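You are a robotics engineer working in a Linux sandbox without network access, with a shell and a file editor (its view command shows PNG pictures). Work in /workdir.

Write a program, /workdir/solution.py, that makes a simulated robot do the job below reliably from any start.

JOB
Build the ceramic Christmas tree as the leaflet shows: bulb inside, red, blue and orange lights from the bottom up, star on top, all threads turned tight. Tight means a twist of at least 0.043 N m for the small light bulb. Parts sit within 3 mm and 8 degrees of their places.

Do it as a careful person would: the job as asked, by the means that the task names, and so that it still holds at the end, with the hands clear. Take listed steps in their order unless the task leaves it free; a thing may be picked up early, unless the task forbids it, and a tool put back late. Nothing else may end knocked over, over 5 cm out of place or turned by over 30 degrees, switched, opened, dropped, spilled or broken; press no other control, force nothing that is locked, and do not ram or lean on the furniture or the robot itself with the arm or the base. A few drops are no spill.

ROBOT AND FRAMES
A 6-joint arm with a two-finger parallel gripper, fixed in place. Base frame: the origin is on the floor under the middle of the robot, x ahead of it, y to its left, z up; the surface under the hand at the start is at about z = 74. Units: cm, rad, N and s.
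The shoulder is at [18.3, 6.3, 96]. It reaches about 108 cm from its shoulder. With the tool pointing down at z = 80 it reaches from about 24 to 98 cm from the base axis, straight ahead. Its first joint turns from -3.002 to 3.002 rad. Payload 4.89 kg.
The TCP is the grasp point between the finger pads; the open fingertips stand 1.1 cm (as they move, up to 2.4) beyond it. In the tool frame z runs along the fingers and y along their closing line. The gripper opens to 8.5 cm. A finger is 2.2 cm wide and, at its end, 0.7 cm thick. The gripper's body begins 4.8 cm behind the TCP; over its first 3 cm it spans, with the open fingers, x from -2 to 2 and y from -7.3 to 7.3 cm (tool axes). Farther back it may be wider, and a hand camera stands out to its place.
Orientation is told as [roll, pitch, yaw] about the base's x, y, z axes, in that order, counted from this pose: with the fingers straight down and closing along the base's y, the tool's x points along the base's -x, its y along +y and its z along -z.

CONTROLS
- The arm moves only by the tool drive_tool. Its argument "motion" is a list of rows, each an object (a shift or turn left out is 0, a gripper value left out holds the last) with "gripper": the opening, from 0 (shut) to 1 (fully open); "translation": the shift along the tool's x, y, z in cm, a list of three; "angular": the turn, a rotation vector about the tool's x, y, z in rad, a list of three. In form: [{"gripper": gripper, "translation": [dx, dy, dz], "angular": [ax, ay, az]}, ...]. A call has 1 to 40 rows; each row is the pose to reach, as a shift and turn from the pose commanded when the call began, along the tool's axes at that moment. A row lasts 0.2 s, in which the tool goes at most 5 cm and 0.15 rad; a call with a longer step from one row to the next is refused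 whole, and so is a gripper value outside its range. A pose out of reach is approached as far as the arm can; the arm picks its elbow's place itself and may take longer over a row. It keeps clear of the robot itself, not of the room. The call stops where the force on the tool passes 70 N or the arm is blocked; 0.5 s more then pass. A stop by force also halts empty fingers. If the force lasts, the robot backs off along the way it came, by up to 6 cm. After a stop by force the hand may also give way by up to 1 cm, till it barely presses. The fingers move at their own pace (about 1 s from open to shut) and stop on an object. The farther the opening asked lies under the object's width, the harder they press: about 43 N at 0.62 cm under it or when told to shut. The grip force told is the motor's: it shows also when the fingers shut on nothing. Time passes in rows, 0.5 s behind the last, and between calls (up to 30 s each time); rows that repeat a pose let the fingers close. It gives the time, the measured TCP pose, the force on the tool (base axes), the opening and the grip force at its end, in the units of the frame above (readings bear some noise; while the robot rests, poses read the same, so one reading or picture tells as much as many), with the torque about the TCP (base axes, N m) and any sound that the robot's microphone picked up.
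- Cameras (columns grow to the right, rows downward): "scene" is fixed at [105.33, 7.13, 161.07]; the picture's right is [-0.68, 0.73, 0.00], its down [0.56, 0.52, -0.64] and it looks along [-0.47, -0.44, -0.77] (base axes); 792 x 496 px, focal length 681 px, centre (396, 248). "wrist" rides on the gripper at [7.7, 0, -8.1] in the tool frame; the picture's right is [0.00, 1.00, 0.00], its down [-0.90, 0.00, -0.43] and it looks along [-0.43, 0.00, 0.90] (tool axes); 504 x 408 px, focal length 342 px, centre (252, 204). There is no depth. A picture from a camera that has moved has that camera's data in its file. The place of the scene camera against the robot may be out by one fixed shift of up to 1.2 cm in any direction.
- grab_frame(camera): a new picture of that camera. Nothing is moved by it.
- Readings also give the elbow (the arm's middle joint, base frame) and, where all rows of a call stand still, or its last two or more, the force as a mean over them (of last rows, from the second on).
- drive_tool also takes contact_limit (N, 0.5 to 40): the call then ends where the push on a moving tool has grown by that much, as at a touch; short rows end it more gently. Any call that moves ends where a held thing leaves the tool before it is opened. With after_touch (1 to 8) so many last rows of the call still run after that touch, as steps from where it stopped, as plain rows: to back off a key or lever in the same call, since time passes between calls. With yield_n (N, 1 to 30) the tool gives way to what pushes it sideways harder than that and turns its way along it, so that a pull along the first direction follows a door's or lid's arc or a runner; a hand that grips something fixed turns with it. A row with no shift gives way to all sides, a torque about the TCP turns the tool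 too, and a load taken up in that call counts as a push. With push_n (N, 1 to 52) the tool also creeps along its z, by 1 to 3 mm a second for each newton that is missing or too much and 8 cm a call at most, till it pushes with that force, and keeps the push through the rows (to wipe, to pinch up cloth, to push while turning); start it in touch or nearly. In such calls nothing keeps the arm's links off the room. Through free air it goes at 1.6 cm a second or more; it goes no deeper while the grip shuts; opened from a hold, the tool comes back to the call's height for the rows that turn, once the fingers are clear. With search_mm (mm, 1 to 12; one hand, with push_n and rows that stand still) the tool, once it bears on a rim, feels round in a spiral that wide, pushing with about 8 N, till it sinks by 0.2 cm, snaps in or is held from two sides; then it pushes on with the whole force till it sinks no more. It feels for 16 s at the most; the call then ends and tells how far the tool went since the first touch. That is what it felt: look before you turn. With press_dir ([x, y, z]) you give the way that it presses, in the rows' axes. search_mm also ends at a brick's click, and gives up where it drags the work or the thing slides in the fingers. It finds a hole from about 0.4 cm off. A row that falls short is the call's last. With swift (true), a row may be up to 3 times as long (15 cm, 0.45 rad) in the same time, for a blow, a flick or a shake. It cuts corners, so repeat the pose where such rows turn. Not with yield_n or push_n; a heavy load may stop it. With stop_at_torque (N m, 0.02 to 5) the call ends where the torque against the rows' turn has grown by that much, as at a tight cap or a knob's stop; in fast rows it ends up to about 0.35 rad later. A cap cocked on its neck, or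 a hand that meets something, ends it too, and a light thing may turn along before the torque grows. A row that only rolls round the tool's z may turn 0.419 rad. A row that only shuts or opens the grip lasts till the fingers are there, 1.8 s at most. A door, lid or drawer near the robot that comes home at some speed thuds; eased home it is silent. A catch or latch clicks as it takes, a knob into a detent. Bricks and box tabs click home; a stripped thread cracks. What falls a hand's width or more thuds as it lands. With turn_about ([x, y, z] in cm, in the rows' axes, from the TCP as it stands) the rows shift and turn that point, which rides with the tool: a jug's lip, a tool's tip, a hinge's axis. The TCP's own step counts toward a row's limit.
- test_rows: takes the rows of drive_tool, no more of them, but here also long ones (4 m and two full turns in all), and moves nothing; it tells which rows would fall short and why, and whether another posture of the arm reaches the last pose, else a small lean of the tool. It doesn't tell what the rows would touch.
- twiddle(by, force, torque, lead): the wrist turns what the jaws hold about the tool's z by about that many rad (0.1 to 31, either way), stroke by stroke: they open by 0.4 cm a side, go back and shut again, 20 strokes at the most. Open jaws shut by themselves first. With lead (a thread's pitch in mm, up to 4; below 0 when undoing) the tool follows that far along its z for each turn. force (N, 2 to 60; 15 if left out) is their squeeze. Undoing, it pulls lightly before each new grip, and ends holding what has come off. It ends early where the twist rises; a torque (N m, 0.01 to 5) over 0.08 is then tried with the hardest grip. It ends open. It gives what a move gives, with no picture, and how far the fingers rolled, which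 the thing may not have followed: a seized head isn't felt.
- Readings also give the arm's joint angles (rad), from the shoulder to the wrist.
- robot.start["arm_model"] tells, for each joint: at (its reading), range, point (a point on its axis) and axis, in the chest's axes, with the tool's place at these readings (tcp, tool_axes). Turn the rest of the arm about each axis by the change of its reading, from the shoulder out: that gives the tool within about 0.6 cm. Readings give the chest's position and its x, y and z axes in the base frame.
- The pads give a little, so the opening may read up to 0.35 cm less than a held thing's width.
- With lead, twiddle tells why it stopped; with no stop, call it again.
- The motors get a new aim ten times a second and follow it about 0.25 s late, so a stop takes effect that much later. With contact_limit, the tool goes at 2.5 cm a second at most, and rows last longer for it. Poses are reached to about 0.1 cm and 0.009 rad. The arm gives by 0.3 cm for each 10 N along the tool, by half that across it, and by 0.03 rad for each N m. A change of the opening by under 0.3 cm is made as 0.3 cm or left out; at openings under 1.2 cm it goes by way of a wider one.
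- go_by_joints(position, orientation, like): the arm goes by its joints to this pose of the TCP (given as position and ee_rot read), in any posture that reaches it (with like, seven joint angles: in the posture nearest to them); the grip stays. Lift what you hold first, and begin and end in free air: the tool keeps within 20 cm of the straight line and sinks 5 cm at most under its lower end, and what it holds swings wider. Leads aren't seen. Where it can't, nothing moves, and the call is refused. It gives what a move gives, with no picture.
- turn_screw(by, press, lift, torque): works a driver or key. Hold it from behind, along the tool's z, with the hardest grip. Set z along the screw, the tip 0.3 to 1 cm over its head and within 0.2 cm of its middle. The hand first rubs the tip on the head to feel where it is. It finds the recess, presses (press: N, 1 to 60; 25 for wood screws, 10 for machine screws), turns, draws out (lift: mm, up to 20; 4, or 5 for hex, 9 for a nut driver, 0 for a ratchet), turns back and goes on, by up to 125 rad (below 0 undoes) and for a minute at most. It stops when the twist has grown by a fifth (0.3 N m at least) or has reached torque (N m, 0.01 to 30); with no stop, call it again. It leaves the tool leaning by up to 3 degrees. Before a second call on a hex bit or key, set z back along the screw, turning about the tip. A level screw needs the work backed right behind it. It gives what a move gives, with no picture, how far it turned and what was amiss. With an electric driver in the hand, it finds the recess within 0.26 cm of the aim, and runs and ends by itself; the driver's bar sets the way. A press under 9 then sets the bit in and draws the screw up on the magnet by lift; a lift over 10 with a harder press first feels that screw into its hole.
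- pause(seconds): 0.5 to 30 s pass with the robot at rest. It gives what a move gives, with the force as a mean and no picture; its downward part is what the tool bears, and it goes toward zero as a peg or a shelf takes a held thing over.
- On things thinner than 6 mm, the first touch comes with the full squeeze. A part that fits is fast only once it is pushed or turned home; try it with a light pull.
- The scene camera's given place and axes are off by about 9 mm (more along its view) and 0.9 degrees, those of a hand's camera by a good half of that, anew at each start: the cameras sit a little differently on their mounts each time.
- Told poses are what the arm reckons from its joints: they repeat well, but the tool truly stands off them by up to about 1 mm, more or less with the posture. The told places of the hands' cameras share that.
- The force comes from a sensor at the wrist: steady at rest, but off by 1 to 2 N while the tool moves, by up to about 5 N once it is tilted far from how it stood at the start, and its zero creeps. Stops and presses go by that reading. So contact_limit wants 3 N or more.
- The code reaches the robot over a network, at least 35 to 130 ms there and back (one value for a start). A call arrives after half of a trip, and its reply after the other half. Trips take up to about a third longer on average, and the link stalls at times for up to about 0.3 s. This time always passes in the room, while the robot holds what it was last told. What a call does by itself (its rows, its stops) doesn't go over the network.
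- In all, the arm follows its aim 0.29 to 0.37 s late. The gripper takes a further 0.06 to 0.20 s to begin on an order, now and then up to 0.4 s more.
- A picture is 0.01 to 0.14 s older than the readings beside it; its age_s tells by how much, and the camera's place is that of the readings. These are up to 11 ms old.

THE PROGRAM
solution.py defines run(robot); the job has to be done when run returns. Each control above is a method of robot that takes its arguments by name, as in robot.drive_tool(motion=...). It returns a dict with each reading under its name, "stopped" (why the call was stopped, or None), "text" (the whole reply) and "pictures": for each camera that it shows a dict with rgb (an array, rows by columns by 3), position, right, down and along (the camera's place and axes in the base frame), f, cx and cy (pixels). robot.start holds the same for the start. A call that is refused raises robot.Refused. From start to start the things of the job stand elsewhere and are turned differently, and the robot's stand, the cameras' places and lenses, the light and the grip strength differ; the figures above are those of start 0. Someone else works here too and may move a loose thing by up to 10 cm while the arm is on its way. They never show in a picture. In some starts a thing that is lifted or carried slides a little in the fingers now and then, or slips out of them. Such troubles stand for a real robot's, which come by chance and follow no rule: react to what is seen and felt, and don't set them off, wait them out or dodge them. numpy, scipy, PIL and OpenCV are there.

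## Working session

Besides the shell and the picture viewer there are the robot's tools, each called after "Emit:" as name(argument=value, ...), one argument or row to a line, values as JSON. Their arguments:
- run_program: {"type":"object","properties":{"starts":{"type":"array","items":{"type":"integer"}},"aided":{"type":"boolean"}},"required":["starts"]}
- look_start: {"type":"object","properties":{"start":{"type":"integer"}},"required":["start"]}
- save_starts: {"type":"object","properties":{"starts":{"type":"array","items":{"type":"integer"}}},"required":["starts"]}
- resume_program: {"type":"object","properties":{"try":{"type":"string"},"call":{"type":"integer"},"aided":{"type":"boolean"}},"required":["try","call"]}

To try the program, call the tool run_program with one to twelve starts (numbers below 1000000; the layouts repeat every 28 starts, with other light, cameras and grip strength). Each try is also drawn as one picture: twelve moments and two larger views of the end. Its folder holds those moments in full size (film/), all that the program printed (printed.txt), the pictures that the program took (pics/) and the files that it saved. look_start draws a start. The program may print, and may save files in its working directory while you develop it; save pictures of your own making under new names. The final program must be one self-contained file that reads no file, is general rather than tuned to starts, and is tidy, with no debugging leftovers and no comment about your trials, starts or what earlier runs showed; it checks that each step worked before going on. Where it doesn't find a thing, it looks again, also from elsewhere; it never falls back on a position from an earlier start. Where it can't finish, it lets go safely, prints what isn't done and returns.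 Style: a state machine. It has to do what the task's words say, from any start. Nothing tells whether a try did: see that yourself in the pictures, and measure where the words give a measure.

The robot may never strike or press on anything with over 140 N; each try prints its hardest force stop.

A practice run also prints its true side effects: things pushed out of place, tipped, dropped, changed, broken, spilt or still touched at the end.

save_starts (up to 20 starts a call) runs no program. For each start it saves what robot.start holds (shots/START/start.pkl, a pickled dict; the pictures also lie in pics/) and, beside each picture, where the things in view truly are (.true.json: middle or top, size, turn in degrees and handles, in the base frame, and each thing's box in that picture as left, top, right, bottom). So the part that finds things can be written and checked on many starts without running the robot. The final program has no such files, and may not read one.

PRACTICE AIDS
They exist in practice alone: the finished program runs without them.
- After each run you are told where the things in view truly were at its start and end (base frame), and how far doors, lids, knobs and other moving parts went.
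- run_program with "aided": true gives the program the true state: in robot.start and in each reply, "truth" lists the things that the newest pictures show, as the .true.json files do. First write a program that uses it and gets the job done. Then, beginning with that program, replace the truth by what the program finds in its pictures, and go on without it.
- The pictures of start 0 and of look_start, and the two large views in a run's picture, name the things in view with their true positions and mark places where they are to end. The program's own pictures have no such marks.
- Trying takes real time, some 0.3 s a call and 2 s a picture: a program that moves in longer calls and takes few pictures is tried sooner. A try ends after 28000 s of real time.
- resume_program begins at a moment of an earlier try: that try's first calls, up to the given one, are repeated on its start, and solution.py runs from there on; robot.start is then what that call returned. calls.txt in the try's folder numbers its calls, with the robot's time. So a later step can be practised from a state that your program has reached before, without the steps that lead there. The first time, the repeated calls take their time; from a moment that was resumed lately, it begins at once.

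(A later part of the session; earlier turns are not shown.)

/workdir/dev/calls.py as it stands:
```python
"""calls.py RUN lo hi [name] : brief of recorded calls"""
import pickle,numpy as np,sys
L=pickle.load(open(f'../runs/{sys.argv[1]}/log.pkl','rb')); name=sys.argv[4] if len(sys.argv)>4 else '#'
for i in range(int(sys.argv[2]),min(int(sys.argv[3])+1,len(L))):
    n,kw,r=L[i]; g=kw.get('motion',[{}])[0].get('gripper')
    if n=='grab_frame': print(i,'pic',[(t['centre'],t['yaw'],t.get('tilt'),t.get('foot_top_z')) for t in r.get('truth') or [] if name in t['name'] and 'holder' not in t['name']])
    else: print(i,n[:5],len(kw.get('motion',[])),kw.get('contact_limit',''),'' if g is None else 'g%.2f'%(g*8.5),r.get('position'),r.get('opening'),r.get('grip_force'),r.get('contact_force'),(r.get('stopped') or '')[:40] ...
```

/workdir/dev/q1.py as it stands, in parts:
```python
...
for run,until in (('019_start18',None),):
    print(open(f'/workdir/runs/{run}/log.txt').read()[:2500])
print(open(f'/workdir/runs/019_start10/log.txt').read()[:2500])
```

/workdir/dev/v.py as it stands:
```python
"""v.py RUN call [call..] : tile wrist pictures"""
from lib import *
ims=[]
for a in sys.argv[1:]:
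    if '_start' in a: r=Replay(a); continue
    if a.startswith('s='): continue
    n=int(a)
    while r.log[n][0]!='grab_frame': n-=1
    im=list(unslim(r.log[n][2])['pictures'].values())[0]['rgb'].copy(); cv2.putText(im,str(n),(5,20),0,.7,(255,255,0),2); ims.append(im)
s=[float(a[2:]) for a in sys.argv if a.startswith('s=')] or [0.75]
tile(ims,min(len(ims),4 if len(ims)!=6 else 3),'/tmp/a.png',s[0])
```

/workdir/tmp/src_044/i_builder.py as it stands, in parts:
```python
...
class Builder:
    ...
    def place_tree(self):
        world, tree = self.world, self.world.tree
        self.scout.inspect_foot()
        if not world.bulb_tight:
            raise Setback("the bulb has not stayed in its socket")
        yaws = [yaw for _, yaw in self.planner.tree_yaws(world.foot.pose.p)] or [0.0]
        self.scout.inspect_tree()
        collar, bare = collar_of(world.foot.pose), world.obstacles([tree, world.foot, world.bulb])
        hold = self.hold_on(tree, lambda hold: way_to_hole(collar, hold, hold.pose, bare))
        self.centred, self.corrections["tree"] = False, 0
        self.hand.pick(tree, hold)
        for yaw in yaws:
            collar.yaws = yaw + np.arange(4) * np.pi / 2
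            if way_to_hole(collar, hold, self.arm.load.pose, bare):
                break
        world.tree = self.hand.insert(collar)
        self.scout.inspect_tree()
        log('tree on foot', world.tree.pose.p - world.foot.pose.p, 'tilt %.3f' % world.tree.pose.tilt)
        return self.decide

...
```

View /workdir/runs/044_start206/film.png

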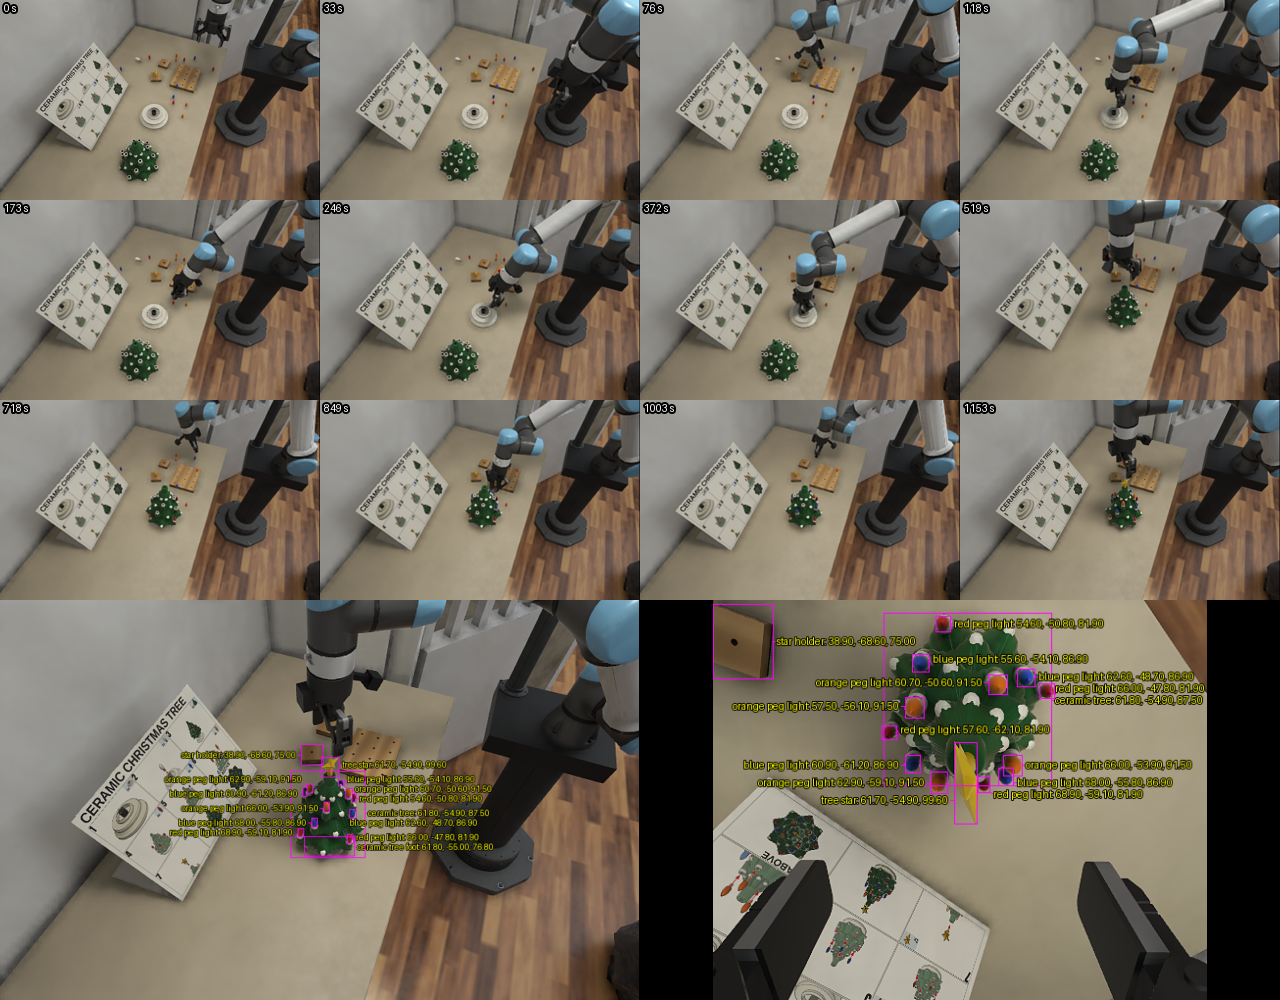

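Emit:
run_program(
  starts=[200,201,202,203,204,205,208,214,216,219,221,222],
  aided=true,
)

```text
start 200: the program ran to its end; ended at 1147 s after 495 calls; force stops 0; side effects: none; picture: runs/045_start200/film.png
truly, at the start (base frame, cm): ceramic tree foot middle [67.8, -63.8, 76.8], turned 87.0 degrees; red peg light middle [45.7, -39.4, 75.9], turned 71.0 degrees; red peg light middle [48.9, -73.1, 75.9], turned -25.0 degrees; red peg light middle [53.9, -38.9, 75.9], turned -9.0 degrees; red peg light middle [51.9, -64.8, 75.9], turned -162.0 degrees; blue peg light middle [28.4, -78.4, 75.9], turned 12.0 degrees; blue peg light middle [35.3, -87.4, 75.9], turned 70.0 degrees; blue peg light middle [45.4, -70.5, 75.9], turned 138.0 degrees; blue peg light middle [56.5, -72.8, 75.9], turned 86.0 degrees; orange peg light middle [61.2, -50.9, 75.9], turned 68.0 degrees; orange peg light middle [69.7, -46.2, 75.9], turned -1.0 degrees; orange peg light middle [57.5, -37.2, 75.9], turned 77.0 degrees; orange peg light middle [30.7, -62.8, 75.9], turned 10.0 degrees; tree star middle [39.9, -67.8, 78.1], turned 180.0 degrees; small light bulb middle [52.5, -49.5, 75.1], turned -100.0 degrees; peg light holder middle [36.5, -53.5, 75.0], turned 180.0 degrees
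truly, at the end (base frame, cm): ceramic tree foot middle [64.7, -51.0, 76.8], turned 86.0 degrees; ceramic tree middle [64.7, -51.1, 87.5], turned 60.0 degrees; red peg light middle [57.5, -46.9, 81.9], turned 98.0 degrees; red peg light middle [68.9, -43.9, 81.9], turned -78.0 degrees; red peg light middle [71.9, -55.3, 81.9], turned -168.0 degrees; red peg light middle [60.4, -58.3, 81.9], turned -41.0 degrees; blue peg light middle [63.8, -57.4, 86.9], turned 173.0 degrees; blue peg light middle [65.6, -44.9, 86.9], turned -4.0 degrees; blue peg light middle [70.9, -52.0, 86.9], turned 108.0 degrees; blue peg light middle [58.4, -50.2, 86.9], turned 146.0 degrees; orange peg light middle [68.9, -50.0, 91.5], turned -54.0 degrees; orange peg light middle [65.8, -55.4, 91.5], turned 159.0 degrees; orange peg light middle [60.3, -52.3, 91.5], turned 137.0 degrees; orange peg light middle [63.6, -46.9, 91.5], turned 25.0 degrees; tree star middle [64.6, -51.1, 99.6], turned 150.0 degrees; tree leaflet middle [60.4, -87.7, 87.3], turned -175.0 degrees
[495] The tree is built.
cpu 88 calls 495

start 201: the program ran to its end; ended at 1281 s after 543 calls; force stops 0; side effects: none; picture: runs/045_start201/film.png
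truly, at the start (base frame, cm): ceramic tree foot middle [64.3, -49.1, 76.8], turned 3.0 degrees; ceramic tree middle [87.4, -49.0, 83.9], turned -167.0 degrees; red peg light middle [23.7, -52.6, 75.9], turned -164.0 degrees; red peg light middle [43.9, -52.4, 75.9], turned 133.0 degrees; red peg light middle [53.5, -59.8, 75.9], turned -41.0 degrees; red peg light middle [59.6, -30.0, 75.9], turned -24.0 degrees; blue peg light middle [63.9, -35.9, 75.9], turned -179.0 degrees; blue peg light middle [63.6, -32.3, 75.9], turned -78.0 degrees; blue peg light middle [53.1, -55.9, 75.9], turned -158.0 degrees; blue peg light middle [53.3, -51.3, 75.9], turned -82.0 degrees; orange peg light middle [28.4, -44.6, 75.9], turned 24.0 degrees; orange peg light middle [69.2, -33.7, 75.9], turned 160.0 degrees; orange peg light middle [27.6, -51.1, 75.9], turned -128.0 degrees; orange peg light middle [29.0, -32.0, 75.9], turned -76.0 degrees; tree star middle [45.1, -58.5, 78.1], turned 166.0 degrees; small light bulb middle [37.4, -30.8, 75.1], turned -118.0 degrees
truly, at the end (base frame, cm): ceramic tree foot middle [62.7, -51.9, 76.8], turned -4.0 degrees; ceramic tree middle [62.9, -52.0, 87.5], turned 150.0 degrees; red peg light middle [58.7, -59.2, 81.9], turned 37.0 degrees; red peg light middle [70.1, -56.2, 81.9], turned -162.0 degrees; red peg light middle [67.0, -44.7, 81.9], turned -137.0 degrees; red peg light middle [55.7, -47.8, 81.9], turned -9.0 degrees; blue peg light middle [63.7, -45.7, 86.9], turned 140.0 degrees; blue peg light middle [56.6, -51.1, 86.9], turned -40.0 degrees; blue peg light middle [62.0, -58.3, 86.9], turned -22.0 degrees; blue peg light middle [69.1, -52.8, 86.9], turned 160.0 degrees; orange peg light middle [58.6, -53.1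, 91.5], turned 129.0 degrees; orange peg light middle [67.2, -50.8, 91.5], turned 30.0 degrees; orange peg light middle [61.7, -47.8, 91.5], turned -90.0 degrees; orange peg light middle [64.0, -56.3, 91.5], turned 142.0 degrees; tree star middle [62.8, -52.0, 99.6], turned 151.0 degrees; tree leaflet middle [72.5, -77.0, 87.3], turned -176.0 degrees
[105] move_foot: the foot is not where it was
[543] The tree is built.
cpu 135 calls 543

start 202: the program ran to its end; ended at 1069 s after 464 calls; force stops 0; side effects: none; picture: runs/045_start202/film.png
truly, at the start (base frame, cm): ceramic tree foot middle [67.8, -45.6, 76.8], turned 34.0 degrees; ceramic tree middle [98.8, -50.7, 83.9], turned 74.0 degrees; red peg light middle [48.2, -75.6, 75.9], turned -52.0 degrees; red peg light middle [23.9, -59.2, 75.9], turned 159.0 degrees; red peg light middle [67.0, -58.8, 75.9], turned -49.0 degrees; red peg light middle [76.4, -60.6, 75.9], turned 140.0 degrees; blue peg light middle [27.7, -58.8, 75.9], turned 99.0 degrees; blue peg light middle [62.7, -69.5, 75.9], turned -99.0 degrees; blue peg light middle [72.2, -60.1, 75.9], turned -63.0 degrees; blue peg light middle [52.3, -83.3, 75.9], turned 139.0 degrees; orange peg light middle [25.1, -43.2, 75.9], turned -32.0 degrees; orange peg light middle [38.2, -43.4, 75.9], turned 157.0 degrees; orange peg light middle [53.5, -68.1, 75.9], turned 87.0 degrees; orange peg light middle [65.0, -65.2, 75.9], turned -18.0 degrees; tree star middle [47.7, -67.0, 78.1], turned 179.0 degrees; small light bulb middle [34.6, -73.4, 75.1], turned 24.0 degrees
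truly, at the end (base frame, cm): ceramic tree middle [70.3, -44.6, 87.5], turned 75.0 degrees; red peg light middle [62.2, -42.5, 81.9], turned 1.0 degrees; red peg light middle [72.5, -36.6, 81.9], turned -149.0 degrees; red peg light middle [78.4, -46.8, 81.9], turned 178.0 degrees; red peg light middle [68.1, -52.7, 81.9], turned -112.0 degrees; blue peg light middle [69.5, -38.3, 86.9], turned 151.0 degrees; blue peg light middle [71.1, -50.9, 86.9], turned 54.0 degrees; blue peg light middle [76.6, -43.8, 86.9], turned 171.0 degrees; blue peg light middle [64.1, -45.5, 86.9], turned -168.0 degrees; orange peg light middle [68.1, -40.8, 91.5], turned 32.0 degrees; orange peg light middle [66.5, -46.8, 91.5], turned -105.0 degrees; orange peg light middle [72.5, -48.5, 91.5], turned -136.0 degrees; orange peg light middle [74.1, -42.4, 91.5], turned -111.0 degrees; tree star middle [70.3, -44.6, 99.6], turned 165.0 degrees
[464] The tree is built.
cpu 75 calls 464

start 203: the program ran to its end; ended at 1526 s after 688 calls; force stops 0; side effects: none; picture: runs/045_start203/film.png
truly, at the start (base frame, cm): ceramic tree foot middle [66.7, -50.6, 76.8], turned -131.0 degrees; ceramic tree middle [94.3, -52.3, 83.9], turned -75.0 degrees; red peg light middle [26.1, -31.6, 75.9], turned 146.0 degrees; red peg light middle [18.4, -35.4, 75.9], turned -53.0 degrees; red peg light middle [38.6, -63.8, 75.9], turned 48.0 degrees; red peg light middle [21.9, -55.0, 75.9], turned -143.0 degrees; blue peg light middle [69.0, -35.1, 75.9], turned -78.0 degrees; blue peg light middle [51.0, -50.0, 75.9], turned -45.0 degrees; blue peg light middle [25.7, -61.9, 75.9], turned -127.0 degrees; blue peg light middle [23.6, -45.4, 75.9], turned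 -168.0 degrees; orange peg light middle [34.7, -72.3, 75.9], turned -69.0 degrees; orange peg light middle [52.3, -53.4, 75.9], turned -18.0 degrees; orange peg light middle [44.7, -66.4, 75.9], turned -18.0 degrees; orange peg light middle [64.7, -28.6, 75.9], turned 101.0 degrees; tree star middle [44.8, -55.7, 78.1], turned -179.0 degrees; small light bulb middle [49.3, -63.9, 75.1], turned 86.0 degrees
truly, at the end (base frame, cm): ceramic tree foot middle [63.7, -50.1, 76.8], turned -143.0 degrees; ceramic tree middle [63.8, -50.2, 87.5], turned -120.0 degrees; red peg light middle [59.6, -57.5, 81.9], turned -8.0 degrees; red peg light middle [71.0, -54.4, 81.9], turned -111.0 degrees; red peg light middle [56.6, -46.1, 81.9], turned 97.0 degrees; red peg light middle [68.0, -43.0, 81.9], turned -162.0 degrees; blue peg light middle [63.0, -56.5, 86.9], turned 49.0 degrees; blue peg light middle [64.7, -44.0, 86.9], turned -98.0 degrees; blue peg light middle [70.1, -51.1, 86.9], turned 125.0 degrees; blue peg light middle [57.5, -49.4, 86.9], turned -86.0 degrees; orange peg light middle [59.5, -51.4, 91.5], turned 25.0 degrees; orange peg light middle [62.6, -45.9, 91.5], turned -71.0 degrees; orange peg light middle [68.1, -49.1, 91.5], turned -114.0 degrees; orange peg light middle [65.0, -54.5, 91.5], turned -120.0 degrees; tree star middle [63.8, -50.2, 99.6], turned 150.0 degrees; star holder middle [44.8, -55.7, 75.0], turned -179.0 degrees
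[63] move_foot: the fingers did not close on the foot
[537] fit_light: the orange light does not go into its place
[688] The tree is built.
cpu 155 calls 688

start 204: the program ran to its end; ended at 1217 s after 519 calls; force stops 0; side effects: none; picture: runs/045_start204/film.png
truly, at the start (base frame, cm): ceramic tree foot middle [70.3, -49.0, 76.8], turned 173.0 degrees; ceramic tree middle [99.6, -48.1, 83.9], turned 38.0 degrees; red peg light middle [53.3, -47.0, 75.9], turned -169.0 degrees; red peg light middle [56.8, -62.4, 75.9], turned -75.0 degrees; red peg light middle [67.3, -64.5, 75.9], turned 27.0 degrees; red peg light middle [34.0, -52.4, 74.6], turned -2.0 degrees; blue peg light middle [77.2, -32.3, 75.9], turned 64.0 degrees; blue peg light middle [47.8, -31.4, 74.6], turned 16.0 degrees; blue peg light middle [55.8, -52.1, 75.9], turned 88.0 degrees; blue peg light middle [78.8, -38.2, 75.9], turned -34.0 degrees; orange peg light middle [63.4, -34.3, 75.9], turned -157.0 degrees; orange peg light middle [53.5, -28.8, 75.9], turned -140.0 degrees; orange peg light middle [68.9, -33.3, 75.9], turned -178.0 degrees; orange peg light middle [61.3, -27.5, 75.9], turned -123.0 degrees; tree star middle [47.2, -61.8, 78.1], turned -178.0 degrees; small light bulb middle [35.6, -30.2, 75.1], turned 130.0 degrees
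truly, at the end (base frame, cm): ceramic tree middle [71.3, -43.3, 87.5], turned -15.0 degrees; red peg light middle [63.2, -41.1, 81.9], turned -128.0 degrees; red peg light middle [69.0, -51.3, 81.9], turned 56.0 degrees; red peg light middle [73.5, -35.3, 81.9], turned -22.0 degrees; red peg light middle [79.2, -45.5, 81.9], turned 163.0 degrees; blue peg light middle [65.0, -44.1, 86.9], turned 162.0 degrees; blue peg light middle [77.4, -42.6, 86.9], turned 88.0 degrees; blue peg light middle [70.5, -37.1, 86.9], turned 61.0 degrees; blue peg light middle [72.1, -49.5, 86.9], turned 86.0 degrees; orange peg light middle [75.1, -41.1, 91.5], turned 99.0 degrees; orange peg light middle [67.4, -45.5, 91.5], turned -65.0 degrees; orange peg light middle [73.4, -47.1, 91.5], turned -68.0 degrees; orange peg light middle [69.1, -39.4, 91.5], turned -149.0 degrees; tree star middle [71.2, -43.3, 99.6], turned 165.0 degrees
[519] The tree is built.
cpu 102 calls 519

start 205: the program ran to its end; ended at 1017 s after 450 calls; force stops 0; side effects: none; picture: runs/045_start205/film.png
truly, at the start (base frame, cm): ceramic tree foot middle [73.6, -35.1, 76.8], turned -82.0 degrees; ceramic tree middle [101.4, -45.8, 83.9], turned 57.0 degrees; red peg light middle [36.8, -71.9, 75.9], turned -19.0 degrees; red peg light middle [26.4, -50.0, 75.9], turned 57.0 degrees; red peg light middle [30.1, -68.7, 75.9], turned -128.0 degrees; red peg light middle [63.9, -65.6, 75.9], turned -124.0 degrees; blue peg light middle [65.8, -62.1, 75.9], turned 111.0 degrees; blue peg light middle [46.7, -56.6, 75.9], turned 40.0 degrees; blue peg light middle [46.7, -26.2, 75.9], turned -50.0 degrees; blue peg light middle [54.7, -34.5, 75.9], turned -12.0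 degrees; orange peg light middle [55.8, -44.8, 75.9], turned -16.0 degrees; orange peg light middle [58.4, -59.3, 75.9], turned 166.0 degrees; orange peg light middle [57.4, -51.3, 75.9], turned -53.0 degrees; orange peg light middle [62.7, -54.3, 75.9], turned 51.0 degrees; tree star middle [50.6, -63.3, 78.1], turned 164.0 degrees; small light bulb middle [60.5, -40.0, 75.1], turned 85.0 degrees
truly, at the end (base frame, cm): ceramic tree foot middle [73.6, -35.0, 76.8], turned -91.0 degrees; ceramic tree middle [73.7, -35.2, 87.5], turned 74.0 degrees; red peg light middle [76.0, -27.2, 81.9], turned 86.0 degrees; red peg light middle [65.7, -32.9, 81.9], turned -33.0 degrees; red peg light middle [81.7, -37.5, 81.9], turned 114.0 degrees; blue peg light middle [74.4, -41.5, 86.9], turned -96.0 degrees; blue peg light middle [73.0, -28.9, 86.9], turned 24.0 degrees; blue peg light middle [79.9, -34.5, 86.9], turned 156.0 degrees; blue peg light middle [67.4, -35.9, 86.9], turned 40.0 degrees; orange peg light middle [71.6, -31.3, 91.5], turned -21.0 degrees; orange peg light middle [69.8, -37.3, 91.5], turned -108.0 degrees; orange peg light middle [75.8, -39.1, 91.5], turned 123.0 degrees; orange peg light middle [77.5, -33.0, 91.5], turned -44.0 degrees; tree star middle [73.6, -35.1, 99.6], turned 168.0 degrees
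[450] The tree is built.
cpu 76 calls 450

start 208: the program ran to its end; ended at 1074 s after 474 calls; force stops 0; side effects: none; picture: runs/045_start208/film.png
truly, at the start (base frame, cm): ceramic tree foot middle [82.7, -6.3, 76.8], turned -62.0 degrees; ceramic tree middle [66.2, 20.7, 83.9], turned 11.0 degrees; red peg light middle [92.5, -24.2, 75.9], turned -175.0 degrees; red peg light middle [88.9, -23.1, 75.9], turned -98.0 degrees; red peg light middle [54.8, -23.8, 75.9], turned 176.0 degrees; red peg light middle [74.5, 5.9, 75.9], turned -31.0 degrees; blue peg light middle [57.8, -15.5, 75.9], turned 49.0 degrees; blue peg light middle [88.7, -32.4, 75.9], turned 118.0 degrees; blue peg light middle [69.7, -4.4, 75.9], turned 125.0 degrees; blue peg light middle [61.8, 4.9, 75.9], turned 96.0 degrees; orange peg light middle [51.9, -35.8, 75.9], turned 75.0 degrees; orange peg light middle [66.8, -8.2, 75.9], turned 117.0 degrees; orange peg light middle [52.5, -27.2, 75.9], turned -128.0 degrees; orange peg light middle [60.7, -4.6, 75.9], turned -164.0 degrees; tree star middle [82.1, -21.4, 78.1], turned -87.0 degrees; small light bulb middle [75.5, -46.8, 75.1], turned -118.0 degrees
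truly, at the end (base frame, cm): ceramic tree foot middle [82.7, -6.3, 76.8], turned -62.0 degrees; ceramic tree middle [82.8, -6.3, 87.5], turned 16.0 degrees; red peg light middle [85.1, -14.4, 81.9], turned -52.0 degrees; red peg light middle [80.5, 1.7, 81.9], turned -149.0 degrees; red peg light middle [74.8, -8.6, 81.9], turned -4.0 degrees; blue peg light middle [79.0, -1.4, 86.9], turned 32.0 degrees; blue peg light middle [87.8, -2.4, 86.9], turned -11.0 degrees; blue peg light middle [86.8, -11.3, 86.9], turned -96.0 degrees; blue peg light middle [77.9, -10.3, 86.9], turned 145.0 degrees; orange peg light middle [78.9, -4.2, 91.5], turned 102.0 degrees; orange peg light middle [85.0, -2.4, 91.5], turned 21.0 degrees; orange peg light middle [86.7, -8.5, 91.5], turned 69.0 degrees; orange peg light middle [80.7, -10.2, 91.5], turned -80.0 degrees; tree star middle [82.8, -6.4, 99.6], turned -164.0 degrees; tree leaflet middle [105.5, 2.7, 87.3], turned -89.0 degrees; star holder middle [82.1, -21.4, 75.0], turned -87.0 degrees
[474] The tree is built.
cpu 91 calls 474

start 214: the program ran to its end; ended at 1194 s after 498 calls; force stops 0; side effects: none; picture: runs/045_start214/film.png
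truly, at the start (base frame, cm): ceramic tree foot middle [70.5, -51.7, 76.8], turned 177.0 degrees; ceramic tree middle [92.6, -53.9, 83.9], turned 88.0 degrees; red peg light middle [38.0, -68.6, 75.9], turned 71.0 degrees; red peg light middle [61.6, -38.3, 75.9], turned -25.0 degrees; red peg light middle [50.3, -69.3, 75.9], turned 109.0 degrees; red peg light middle [69.1, -61.8, 75.9], turned -155.0 degrees; blue peg light middle [39.9, -76.9, 75.9], turned 156.0 degrees; blue peg light middle [60.9, -34.5, 75.9], turned 102.0 degrees; blue peg light middle [71.3, -71.4, 75.9], turned 56.0 degrees; blue peg light middle [55.8, -35.6, 75.9], turned -96.0 degrees; orange peg light middle [41.7, -70.6, 75.9], turned 154.0 degrees; orange peg light middle [60.4, -65.6, 75.9], turned 172.0 degrees; orange peg light middle [58.7, -43.9, 75.9], turned 55.0 degrees; orange peg light middle [50.3, -32.4, 75.9], turned 111.0 degrees; tree star middle [45.0, -63.1, 78.1], turned 171.0 degrees; small light bulb middle [26.7, -48.9, 75.1], turned -83.0 degrees
truly, at the end (base frame, cm): ceramic tree foot middle [62.3, -51.6, 76.8], turned 177.0 degrees; ceramic tree middle [62.4, -51.6, 87.5], turned 60.0 degrees; red peg light middle [66.6, -44.4, 81.9], turned 29.0 degrees; red peg light middle [58.2, -58.8, 81.9], turned 79.0 degrees; red peg light middle [55.2, -47.4, 81.9], turned 146.0 degrees; red peg light middle [69.6, -55.8, 81.9], turned -89.0 degrees; blue peg light middle [63.3, -45.3, 86.9], turned 137.0 degrees; blue peg light middle [61.6, -57.9, 86.9], turned -131.0 degrees; blue peg light middle [56.1, -50.7, 86.9], turned 82.0 degrees; blue peg light middle [68.7, -52.4, 86.9], turned 121.0 degrees; orange peg light middle [58.1, -52.7, 91.5],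 turned -123.0 degrees; orange peg light middle [61.3, -47.3, 91.5], turned 153.0 degrees; orange peg light middle [63.5, -55.9, 91.5], turned -134.0 degrees; orange peg light middle [66.7, -50.4, 91.5], turned -9.0 degrees; tree star middle [62.4, -51.6, 99.6], turned 151.0 degrees; star holder middle [45.0, -63.1, 75.0], turned 171.0 degrees
[498] The tree is built.
cpu 88 calls 498

start 216: the program ran to its end; ended at 1267 s after 589 calls; force stops 0; side effects: none; picture: runs/045_start216/film.png
truly, at the start (base frame, cm): ceramic tree foot middle [65.2, -60.9, 76.8], turned -173.0 degrees; ceramic tree middle [87.1, -53.7, 83.9], turned 168.0 degrees; red peg light middle [54.3, -58.6, 75.9], turned -18.0 degrees; red peg light middle [52.4, -63.8, 75.9], turned 30.0 degrees; red peg light middle [49.0, -74.5, 75.9], turned -41.0 degrees; red peg light middle [20.9, -62.8, 75.9], turned -58.0 degrees; blue peg light middle [20.9, -51.5, 75.9], turned 2.0 degrees; blue peg light middle [50.1, -57.7, 75.9], turned -11.0 degrees; blue peg light middle [51.9, -46.9, 75.9], turned -62.0 degrees; blue peg light middle [60.2, -45.3, 75.9], turned 162.0 degrees; orange peg light middle [38.3, -61.4, 76.6], turned 87.0 degrees; orange peg light middle [62.1, -74.6, 75.9], turned -52.0 degrees; orange peg light middle [45.3, -43.0, 75.9], turned 131.0 degrees; orange peg light middle [28.6, -78.8, 75.9], turned -90.0 degrees; tree star middle [42.3, -68.0, 78.1], turned 152.0 degrees; small light bulb middle [19.9, -39.7, 75.1], turned -58.0 degrees
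truly, at the end (base frame, cm): ceramic tree foot middle [62.7, -52.1, 76.8], turned -170.0 degrees; ceramic tree middle [62.7, -52.1, 87.5], turned 150.0 degrees; red peg light middle [69.9, -56.3, 81.9], turned 151.0 degrees; red peg light middle [58.6, -59.4, 81.9], turned 152.0 degrees; red peg light middle [55.5, -47.9, 81.9], turned -3.0 degrees; red peg light middle [66.9, -44.9, 81.9], turned -66.0 degrees; blue peg light middle [61.9, -58.4, 86.9], turned -163.0 degrees; blue peg light middle [63.6, -45.9, 86.9], turned -52.0 degrees; blue peg light middle [56.5, -51.3, 86.9], turned -13.0 degrees; blue peg light middle [68.9, -53.0, 86.9], turned -16.0 degrees; orange peg light middle [63.9, -56.3, 91.5], turned -124.0 degrees; orange peg light middle [61.6, -47.8, 91.5], turned -47.0 degrees; orange peg light middle [66.9, -51.0, 91.5], turned 22.0 degrees; orange peg light middle [58.5, -53.2, 91.5], turned 2.0 degrees; tree star middle [62.7, -52.2, 99.6], turned 149.0 degrees; star holder middle [42.3, -68.0, 75.0], turned 152.0 degrees
[287] fit_light: no free way to a place to look from
[589] The tree is built.
cpu 115 calls 589

start 219: the program ran to its end; ended at 1128 s after 497 calls; force stops 0; side effects: none; picture: runs/045_start219/film.png
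truly, at the start (base frame, cm): ceramic tree foot middle [71.4, -52.9, 76.8], turned 165.0 degrees; ceramic tree middle [95.1, -50.9, 83.9], turned -159.0 degrees; red peg light middle [29.7, -51.6, 75.9], turned -77.0 degrees; red peg light middle [47.6, -79.1, 75.9], turned 33.0 degrees; red peg light middle [61.1, -37.4, 75.9], turned -133.0 degrees; red peg light middle [35.4, -31.8, 75.9], turned -13.0 degrees; blue peg light middle [75.9, -41.5, 75.9], turned 118.0 degrees; blue peg light middle [34.2, -52.4, 75.9], turned 177.0 degrees; blue peg light middle [56.3, -76.7, 75.9], turned 39.0 degrees; blue peg light middle [64.0, -68.2, 75.9], turned -127.0 degrees; orange peg light middle [31.8, -39.4, 75.9], turned 170.0 degrees; orange peg light middle [82.2, -68.3, 75.9], turned -179.0 degrees; orange peg light middle [69.9, -36.9, 75.9], turned 116.0 degrees; orange peg light middle [49.8, -58.0, 75.9], turned 92.0 degrees; tree star middle [51.0, -64.7, 78.1], turned -174.0 degrees; small light bulb middle [70.2, -69.5, 75.1], turned 13.0 degrees
truly, at the end (base frame, cm): ceramic tree foot middle [71.4, -43.3, 76.8], turned 158.0 degrees; ceramic tree middle [71.4, -43.3, 87.5], turned 166.0 degrees; red peg light middle [73.5, -35.2, 81.9], turned -58.0 degrees; red peg light middle [63.3, -41.2, 81.9], turned 86.0 degrees; red peg light middle [69.3, -51.3, 81.9], turned -12.0 degrees; red peg light middle [79.4, -45.4, 81.9], turned -146.0 degrees; blue peg light middle [72.3, -49.5, 86.9], turned -121.0 degrees; blue peg light middle [70.5, -37.1, 86.9], turned -164.0 degrees; blue peg light middle [65.2, -44.2, 86.9], turned 114.0 degrees; blue peg light middle [77.6, -42.3, 86.9], turned 117.0 degrees; orange peg light middle [67.6, -45.5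, 91.5], turned -80.0 degrees; orange peg light middle [69.1, -39.5, 91.5], turned 155.0 degrees; orange peg light middle [73.6, -47.0, 91.5], turned -102.0 degrees; orange peg light middle [75.1, -41.1, 91.5], turned 33.0 degrees; tree star middle [71.3, -43.3, 99.6], turned 166.0 degrees; peg light holder middle [46.5, -48.5, 75.0], turned -180.0 degrees
[497] The tree is built.
cpu 88 calls 497

start 221: the program ran to its end; ended at 1116 s after 487 calls; force stops 0; side effects: none; picture: runs/045_start221/film.png
truly, at the start (base frame, cm): ceramic tree foot middle [58.7, -14.4, 76.8], turned 3.0 degrees; ceramic tree middle [57.8, 13.7, 83.9], turned 112.0 degrees; red peg light middle [57.8, -25.3, 75.9], turned -76.0 degrees; red peg light middle [61.0, -29.2, 75.9], turned 4.0 degrees; red peg light middle [54.9, -32.0, 75.9], turned 179.0 degrees; red peg light middle [47.3, -15.3, 75.9], turned 158.0 degrees; blue peg light middle [38.1, -49.4, 75.9], turned 6.0 degrees; blue peg light middle [39.7, -18.8, 75.9], turned -113.0 degrees; blue peg light middle [69.6, -28.6, 75.9], turned 136.0 degrees; blue peg light middle [75.3, -19.0, 75.9], turned -81.0 degrees; orange peg light middle [75.5, -29.4, 75.9], turned 24.0 degrees; orange peg light middle [36.9, -35.9, 75.9], turned -135.0 degrees; orange peg light middle [52.2, -56.4, 75.9], turned -86.0 degrees; orange peg light middle [68.9, -32.9, 75.9], turned 175.0 degrees; tree star middle [67.0, -39.8, 78.1], turned -95.0 degrees; small light bulb middle [77.0, -47.8, 75.1], turned 65.0 degrees
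truly, at the end (base frame, cm): ceramic tree foot middle [58.6, -14.4, 76.8], turned -8.0 degrees; ceramic tree middle [58.6, -14.5, 87.5], turned 75.0 degrees; red peg light middle [66.7, -16.6, 81.9], turned -174.0 degrees; red peg light middle [60.7, -6.4, 81.9], turned -113.0 degrees; red peg light middle [50.6, -12.4, 81.9], turned -151.0 degrees; red peg light middle [56.5, -22.6, 81.9], turned -41.0 degrees; blue peg light middle [52.4, -15.4, 86.9], turned 82.0 degrees; blue peg light middle [57.8, -8.2, 86.9], turned -83.0 degrees; blue peg light middle [64.9, -13.6, 86.9], turned -25.0 degrees; blue peg light middle [59.5, -20.8, 86.9], turned 130.0 degrees; orange peg light middle [60.9, -18.4, 91.5], turned 178.0 degrees; orange peg light middle [56.4, -10.7, 91.5], turned -129.0 degrees; orange peg light middle [54.8, -16.8, 91.5], turned 0.0 degrees; orange peg light middle [62.5, -12.3, 91.5], turned 71.0 degrees; tree star middle [58.6, -14.5, 99.6], turned -14.0 degrees; tree leaflet middle [90.5, -14.6, 87.3], turned -86.0 degrees
[487] The tree is built.
cpu 95 calls 487

start 222: the program ran to its end; ended at 1083 s after 506 calls; force stops 0; side effects: none; picture: runs/045_start222/film.png
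truly, at the start (base frame, cm): ceramic tree foot middle [77.6, -45.7, 76.8], turned -87.0 degrees; ceramic tree middle [102.5, -46.0, 83.9], turned 123.0 degrees; red peg light middle [29.1, -38.3, 75.9], turned 177.0 degrees; red peg light middle [70.2, -57.8, 75.9], turned 176.0 degrees; red peg light middle [41.7, -64.7, 75.9], turned -88.0 degrees; red peg light middle [71.6, -26.8, 75.9], turned -159.0 degrees; blue peg light middle [64.0, -45.5, 75.9], turned -129.0 degrees; blue peg light middle [51.1, -60.1, 75.9], turned 132.0 degrees; blue peg light middle [79.7, -30.6, 75.9], turned -124.0 degrees; blue peg light middle [67.3, -36.4, 75.9], turned 118.0 degrees; orange peg light middle [51.7, -52.6, 75.9], turned -120.0 degrees; orange peg light middle [59.4, -42.8, 75.9], turned -60.0 degrees; orange peg light middle [53.0, -40.3, 76.8], turned -165.0 degrees; orange peg light middle [80.3, -61.7, 75.9], turned -8.0 degrees; tree star middle [58.5, -59.4, 78.1], turned 153.0 degrees; small light bulb middle [58.1, -28.4, 75.1], turned 147.0 degrees
truly, at the end (base frame, cm): ceramic tree foot middle [71.7, -40.0, 76.8], turned -92.0 degrees; ceramic tree middle [71.6, -40.0, 87.5], turned 75.0 degrees; red peg light middle [79.5, -42.1, 81.9], turned 55.0 degrees; red peg light middle [73.8, -32.0, 81.9], turned 127.0 degrees; red peg light middle [63.5, -37.9, 81.9], turned -36.0 degrees; red peg light middle [69.4, -48.0, 81.9], turned -51.0 degrees; blue peg light middle [72.4, -46.2, 86.9], turned 2.0 degrees; blue peg light middle [70.7, -33.8, 86.9], turned 116.0 degrees; blue peg light middle [65.3, -40.9, 86.9], turned -16.0 degrees; blue peg light middle [77.8, -39.2, 86.9], turned -36.0 degrees; orange peg light middle [67.7, -42.2,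 91.5], turned -34.0 degrees; orange peg light middle [75.3, -37.8, 91.5], turned 171.0 degrees; orange peg light middle [73.8, -43.8, 91.5], turned -88.0 degrees; orange peg light middle [69.4, -36.2, 91.5], turned -23.0 degrees; tree star middle [71.5, -40.0, 99.6], turned 166.0 degrees; star holder middle [58.5, -59.4, 75.0], turned 153.0 degrees
[506] The tree is built.
cpu 85 calls 506
```

```bash
cd /workdir; grep -H "tree on foot\|insert tree\|] star " runs/045_*/log.txt | cut -d/ -f2- | sed 's#/log.txt##' | cut -c5-130 | awk '{k=$1; sub(/:.*/,"",k); $1=""; a[k]=a[k] " |" $0} END{for(k in a) print k a[k]}' | sed 's/insert tree lean//; s/miss \[0. 0.\]//; s/tree on foot/ON/g' | sort; sed -n '/^\[5[0-4][0-9]\]/p' runs/045_start203/log.txt | cut -c1-150; cd dev; python tr.py 045 | cut -c1-200
```

```text
start200 |  0.95  sunk 1.11/1.15 now [ 0.02 -0.04] tilt 0.00 | ON [-0.01 -0.04 3.55] tilt 0.001 | star [ 0.01 0.01 -0.01] askew 0.005 tilt 0.018
start201 |  0.4  sunk 1.09/1.15 now [ 0.13 -0.11] tilt 0.00 | ON [ 0.13 -0.1 3.56] tilt 0.001 | star [ 0. 0. -0.1] askew 0.003 tilt 0.011
start202 |  0.95  sunk 1.15/1.15 now [0.03 0. ] tilt 0.00 | ON [0.05 0.01 3.59] tilt 0.001 | star [-0.02 0. 0.08] askew 0.015 tilt 0.023
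start203 |  0.8  sunk 1.09/1.15 now [ 0.08 -0.03] tilt 0.00 | ON [ 0.06 -0.03 3.6 ] tilt 0.004 | star [-0.01 -0.04 -0.1 ] askew 0.008 tilt 0.008
start204 |  0.8  sunk 1.12/1.15 now [-0.01 -0.01] tilt 0.00 | ON [-0.06 -0.04 3.57] tilt 0.001 | star [-0. 0.02 -0.07] askew 0.002 tilt 0.016
start205 |  0.95  sunk 1.05/1.15 now [-0.07 -0.02] tilt 0.00 | ON [-0.02 -0.11 3.56] tilt 0.001 | star [ 0. 0.06 -0.04] askew 0.074 tilt 0.005
start208 |  0.0  sunk 1.07/1.15 now [0.1 0.06] tilt 0.00 | ON [0.1 0.09 3.59] tilt 0.000 | star [ 0.04 -0.02 -0.05] askew 0.012 tilt 0.005
start214 |  0.8  sunk 1.15/1.15 now [ 0.07 -0.05] tilt 0.01 | ON [-0.02 0.09 3.58] tilt 0.001 | star [-0.04 -0.06 -0.13] askew 0.023 tilt 0.017
start216 |  0.6  sunk 1.14/1.15 now [ 0.04 -0.14] tilt 0.00 | ON [ 0.05 -0.14 3.51] tilt 0.001 | star [ 0.02 -0.07 -0.06] askew 0.018 tilt 0.005
start219 |  0.8  sunk 1.12/1.15 now [-0.02 -0.08] tilt 0.00 | ON [-0.02 -0.04 3.51] tilt 0.001 | star [ 0.06 0.01 -0. ] askew 0.001 tilt 0.013
start221 |  0.0  sunk 1.11/1.15 now [ 0.01 -0.04] tilt 0.00 | ON [ 0.01 -0.02 3.54] tilt 0.003 | star [0.05 0.07 0.04] askew 0.016 tilt 0.013
start222 |  0.95  sunk 1.10/1.15 now [0.02 0.02] tilt 0.00 | ON [-0.05 -0.01 3.54] tilt 0.001 | star [0.02 0.07 0.08] askew 0.016 tilt 0.011
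[511] share 0.58 0.56
[511] held orange light [-0.   -0.01 -0.16] turn [-0.  0.  0.]
[515] insert orange light lean 0.12 miss [0. 0.] sunk 0.33/1.15 now [0.   0.03] tilt 0.00
[518] share 0.68 0.67
[518] held orange light [-0.   -0.02 -0.16] turn [0. 0. 0.]
[524] insert orange light lean 0.12 miss [0. 0.] sunk 0.33/1.15 now [-0.01 -0.01] tilt 0.00
[527] share 0.64 0.59
[527] held orange light [-0.   -0.02 -0.15] turn [-0.  0.  0.]
[531] insert orange light lean 0.12 miss [0.17 0.  ] sunk 0.22/1.15 now [0.17 0.02] tilt 0.00
[534] share 0.62 0.60
[534] held orange light [-0.    0.02 -0.18] turn [-0.01  0.    0.  ]
[536] insert orange light lean 0.12 miss [0.   0.17] sunk 1.43/1.15 now [-0.02  0.21] tilt 0.01
[537] !! fit_light: the orange light does not go into its place
[537] STATE recover
[540] share 0.68 0.70
[540] held orange light [ 0.    0.02 -0.  ] turn [-0. -0.  0.]
[546] insert orange light lean 0.12 miss [0. 0.] sunk 1.25/1.15 now [-0.04 -0.02] tilt 0.00
[549] STATE survey
== 045_start200
== 045_start201
   [58] new ceramic tree foot [ 62.3 -55.   76.8] tilt 0
== 045_start202
== 045_start203
   [61] new ceramic tree foot [ 70.4 -59.   76.8] tilt 0
== 045_start204
== 045_start205
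== 045_start208
== 045_start214
== 045_start216
== 045_start219
   [130] slide small light bulb [-0.11  0.2  -0.06] world [0.16 0.13 0.12] tilt 1 op 2.2
   [273] slide red peg light [-0.02 -0.22 -0.03] world [0.06 0.22 0.03] tilt 0 op 1.27
   [355] slide blue peg light [ 0.03 -0.23 -0.05] world [0.   0.23 0.04] tilt 0 op 1.25
   [444] slide orange peg light [ 0.   -0.23 -0.03] world [0.23 0.03 0.03] tilt 0 op 1.25
== 045_start221
== 045_start222
```

```bash
cd /workdir/dev; python calls.py 045_start203 503 538 orange | cut -c1-230 | sed 's/\[89.6, 93.4\]//g'; python v.py 045_start203 511 518 527 534 s=1
```

```text
503 drive 12   [64.27, -28.29, 83.54] 2.28 0.0 [0.3, -0.3, 0.0] 
504 pic [([59.5, -51.3, 91.5], 25.0, 0, ), ([62.7, -45.8, 91.5], -71.0, 0, ), ([64.7, -28.6, 75.9], 101.0, 0, [74.0, 77.8])]
505 drive 4   [64.29, -28.29, 82.04] 2.28 0.1 [-0.1, -0.7, 0.2] 
506 drive 12 5.0  [64.28, -28.29, 77.92] 2.28 0.0 [0.2, -0.4, 0.5] 
507 drive 2  g0.75 [64.3, -28.29, 77.93] 1.25 26.1 [0.1, -0.3, 0.5] 
508 drive 5   [64.3, -28.29, 79.25] 1.25 26.5 [0.0, -0.7, -0.1] 
509 drive 7   [64.31, -28.29, 83.48] 1.25 26.4 [0.2, -0.5, 0.0] 
510 drive 25   [65.13, -55.07, 97.06] 1.25 27.0 [1.3, 0.0, -0.1] 
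511 pic [([59.5, -51.3, 91.5], 25.0, 0, ), ([62.7, -45.8, 91.5], -71.0, 0, ), ([68.1, -49.0, 91.5], -114.0, 0, ), ([64.9, -54.5, 95.0], -120.0, 0, [93.1, 96.9])]
512 drive 4   [65.21, -55.18, 95.69] 1.25 26.5 [0.6, -0.3, 0.0] 
513 drive 18 4.0  [65.19, -55.15, 94.71] 1.25 26.6 [0.7, 0.0, 0.1] stopped in row 10: the force on the tool
514 drive 4   [65.21, -55.14, 94.91] 1.25 26.6 [0.9, -0.3, -0.2] 
515 drive 13 4.0  [65.19, -55.15, 94.68] 1.25 26.6 [0.6, 0.2, 0.0] stopped in row 4: the force on the tool 
516 drive 7   [65.23, -55.16, 97.12] 1.25 26.6 [1.0, -0.3, -0.5] 
517 drive 3   [65.05, -55.09, 97.23] 1.25 26.4 [0.9, 0.1, -0.6] 
518 pic [([59.5, -51.3, 91.5], 25.0, 0, ), ([62.7, -45.8, 91.5], -71.0, 0, ), ([68.1, -49.0, 91.5], -114.0, 0, ), ([64.9, -54.6, 95.2], -120.0, 0, [93.3, 97.1])]
519 drive 4   [65.19, -55.06, 95.65] 1.25 26.8 [0.7, -0.2, -0.1] 
520 drive 3   [65.24, -55.18, 95.67] 1.25 27.0 [0.8, 0.1, -0.2] 
521 drive 3   [65.18, -55.15, 95.57] 1.25 26.3 [1.0, -0.3, 0.0] 
522 drive 18 4.0  [65.15, -55.06, 94.59] 1.25 27.0 [0.7, 0.2, 0.2] stopped in row 10: the force on the tool
523 drive 4   [65.12, -55.21, 94.85] 1.25 26.8 [0.9, -0.3, -0.5] 
524 drive 13 4.0  [65.16, -55.17, 94.69] 1.25 26.4 [1.5, 0.5, 0.0] stopped in row 4: the force on the tool 
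525 drive 7   [65.15, -55.18, 97.27] 1.25 26.5 [0.9, -0.3, -0.2] 
526 drive 3   [65.09, -55.05, 97.27] 1.25 26.5 [0.6, -0.4, -0.2] 
527 pic [([59.5, -51.4, 91.5], 25.0, 0, ), ([62.7, -45.9, 91.5], -71.0, 0, ), ([68.1, -49.0, 91.5], -114.0, 0, ), ([64.9, -54.5, 95.2], -120.0, 0, [93.3, 97.1])]
528 drive 4   [65.37, -55.23, 95.57] 1.25 26.7 [0.9, 0.0, -0.2] 
529 drive 18 4.0  [65.42, -55.26, 94.8] 1.25 26.1 [0.8, -0.4, 0.7] stopped in row 8: the force on the tool 
530 drive 4   [65.4, -55.24, 95.0] 1.25 26.9 [0.8, -0.3, 0.0] 
531 drive 14 4.0  [65.35, -55.18, 94.79] 1.25 26.9 [0.7, -0.4, 0.1] stopped in row 5: the force on the tool 
532 drive 7   [65.34, -55.2, 97.22] 1.25 26.5 [0.4, 0.0, -0.3] 
533 drive 3   [65.17, -55.05, 97.34] 1.25 26.4 [0.8, -0.3, -0.3] 
534 pic [([59.5, -51.4, 91.5], 25.0, 0, ), ([62.7, -45.9, 91.5], -71.0, 0, ), ([68.1, -49.0, 91.5], -114.0, 0, ), ([65.0, -54.5, 95.3], -120.0, 0, [93.4, 97.2])]
535 drive 4   [65.2, -54.98, 95.57] 1.25 27.0 [1.1, -0.2, 0.1] 
536 drive 17 4.0  [65.17, -54.99, 93.6] 1.25 26.5 [0.6, 0.2, 3.9] 
537 drive 9   [65.17, -54.99, 96.98] 1.25 26.7 [0.5, -0.1, -0.6] 
538 drive 24   [33.26, -41.57, 84.47] 1.25 26.6 [0.0, -0.4, 0.2] 
```

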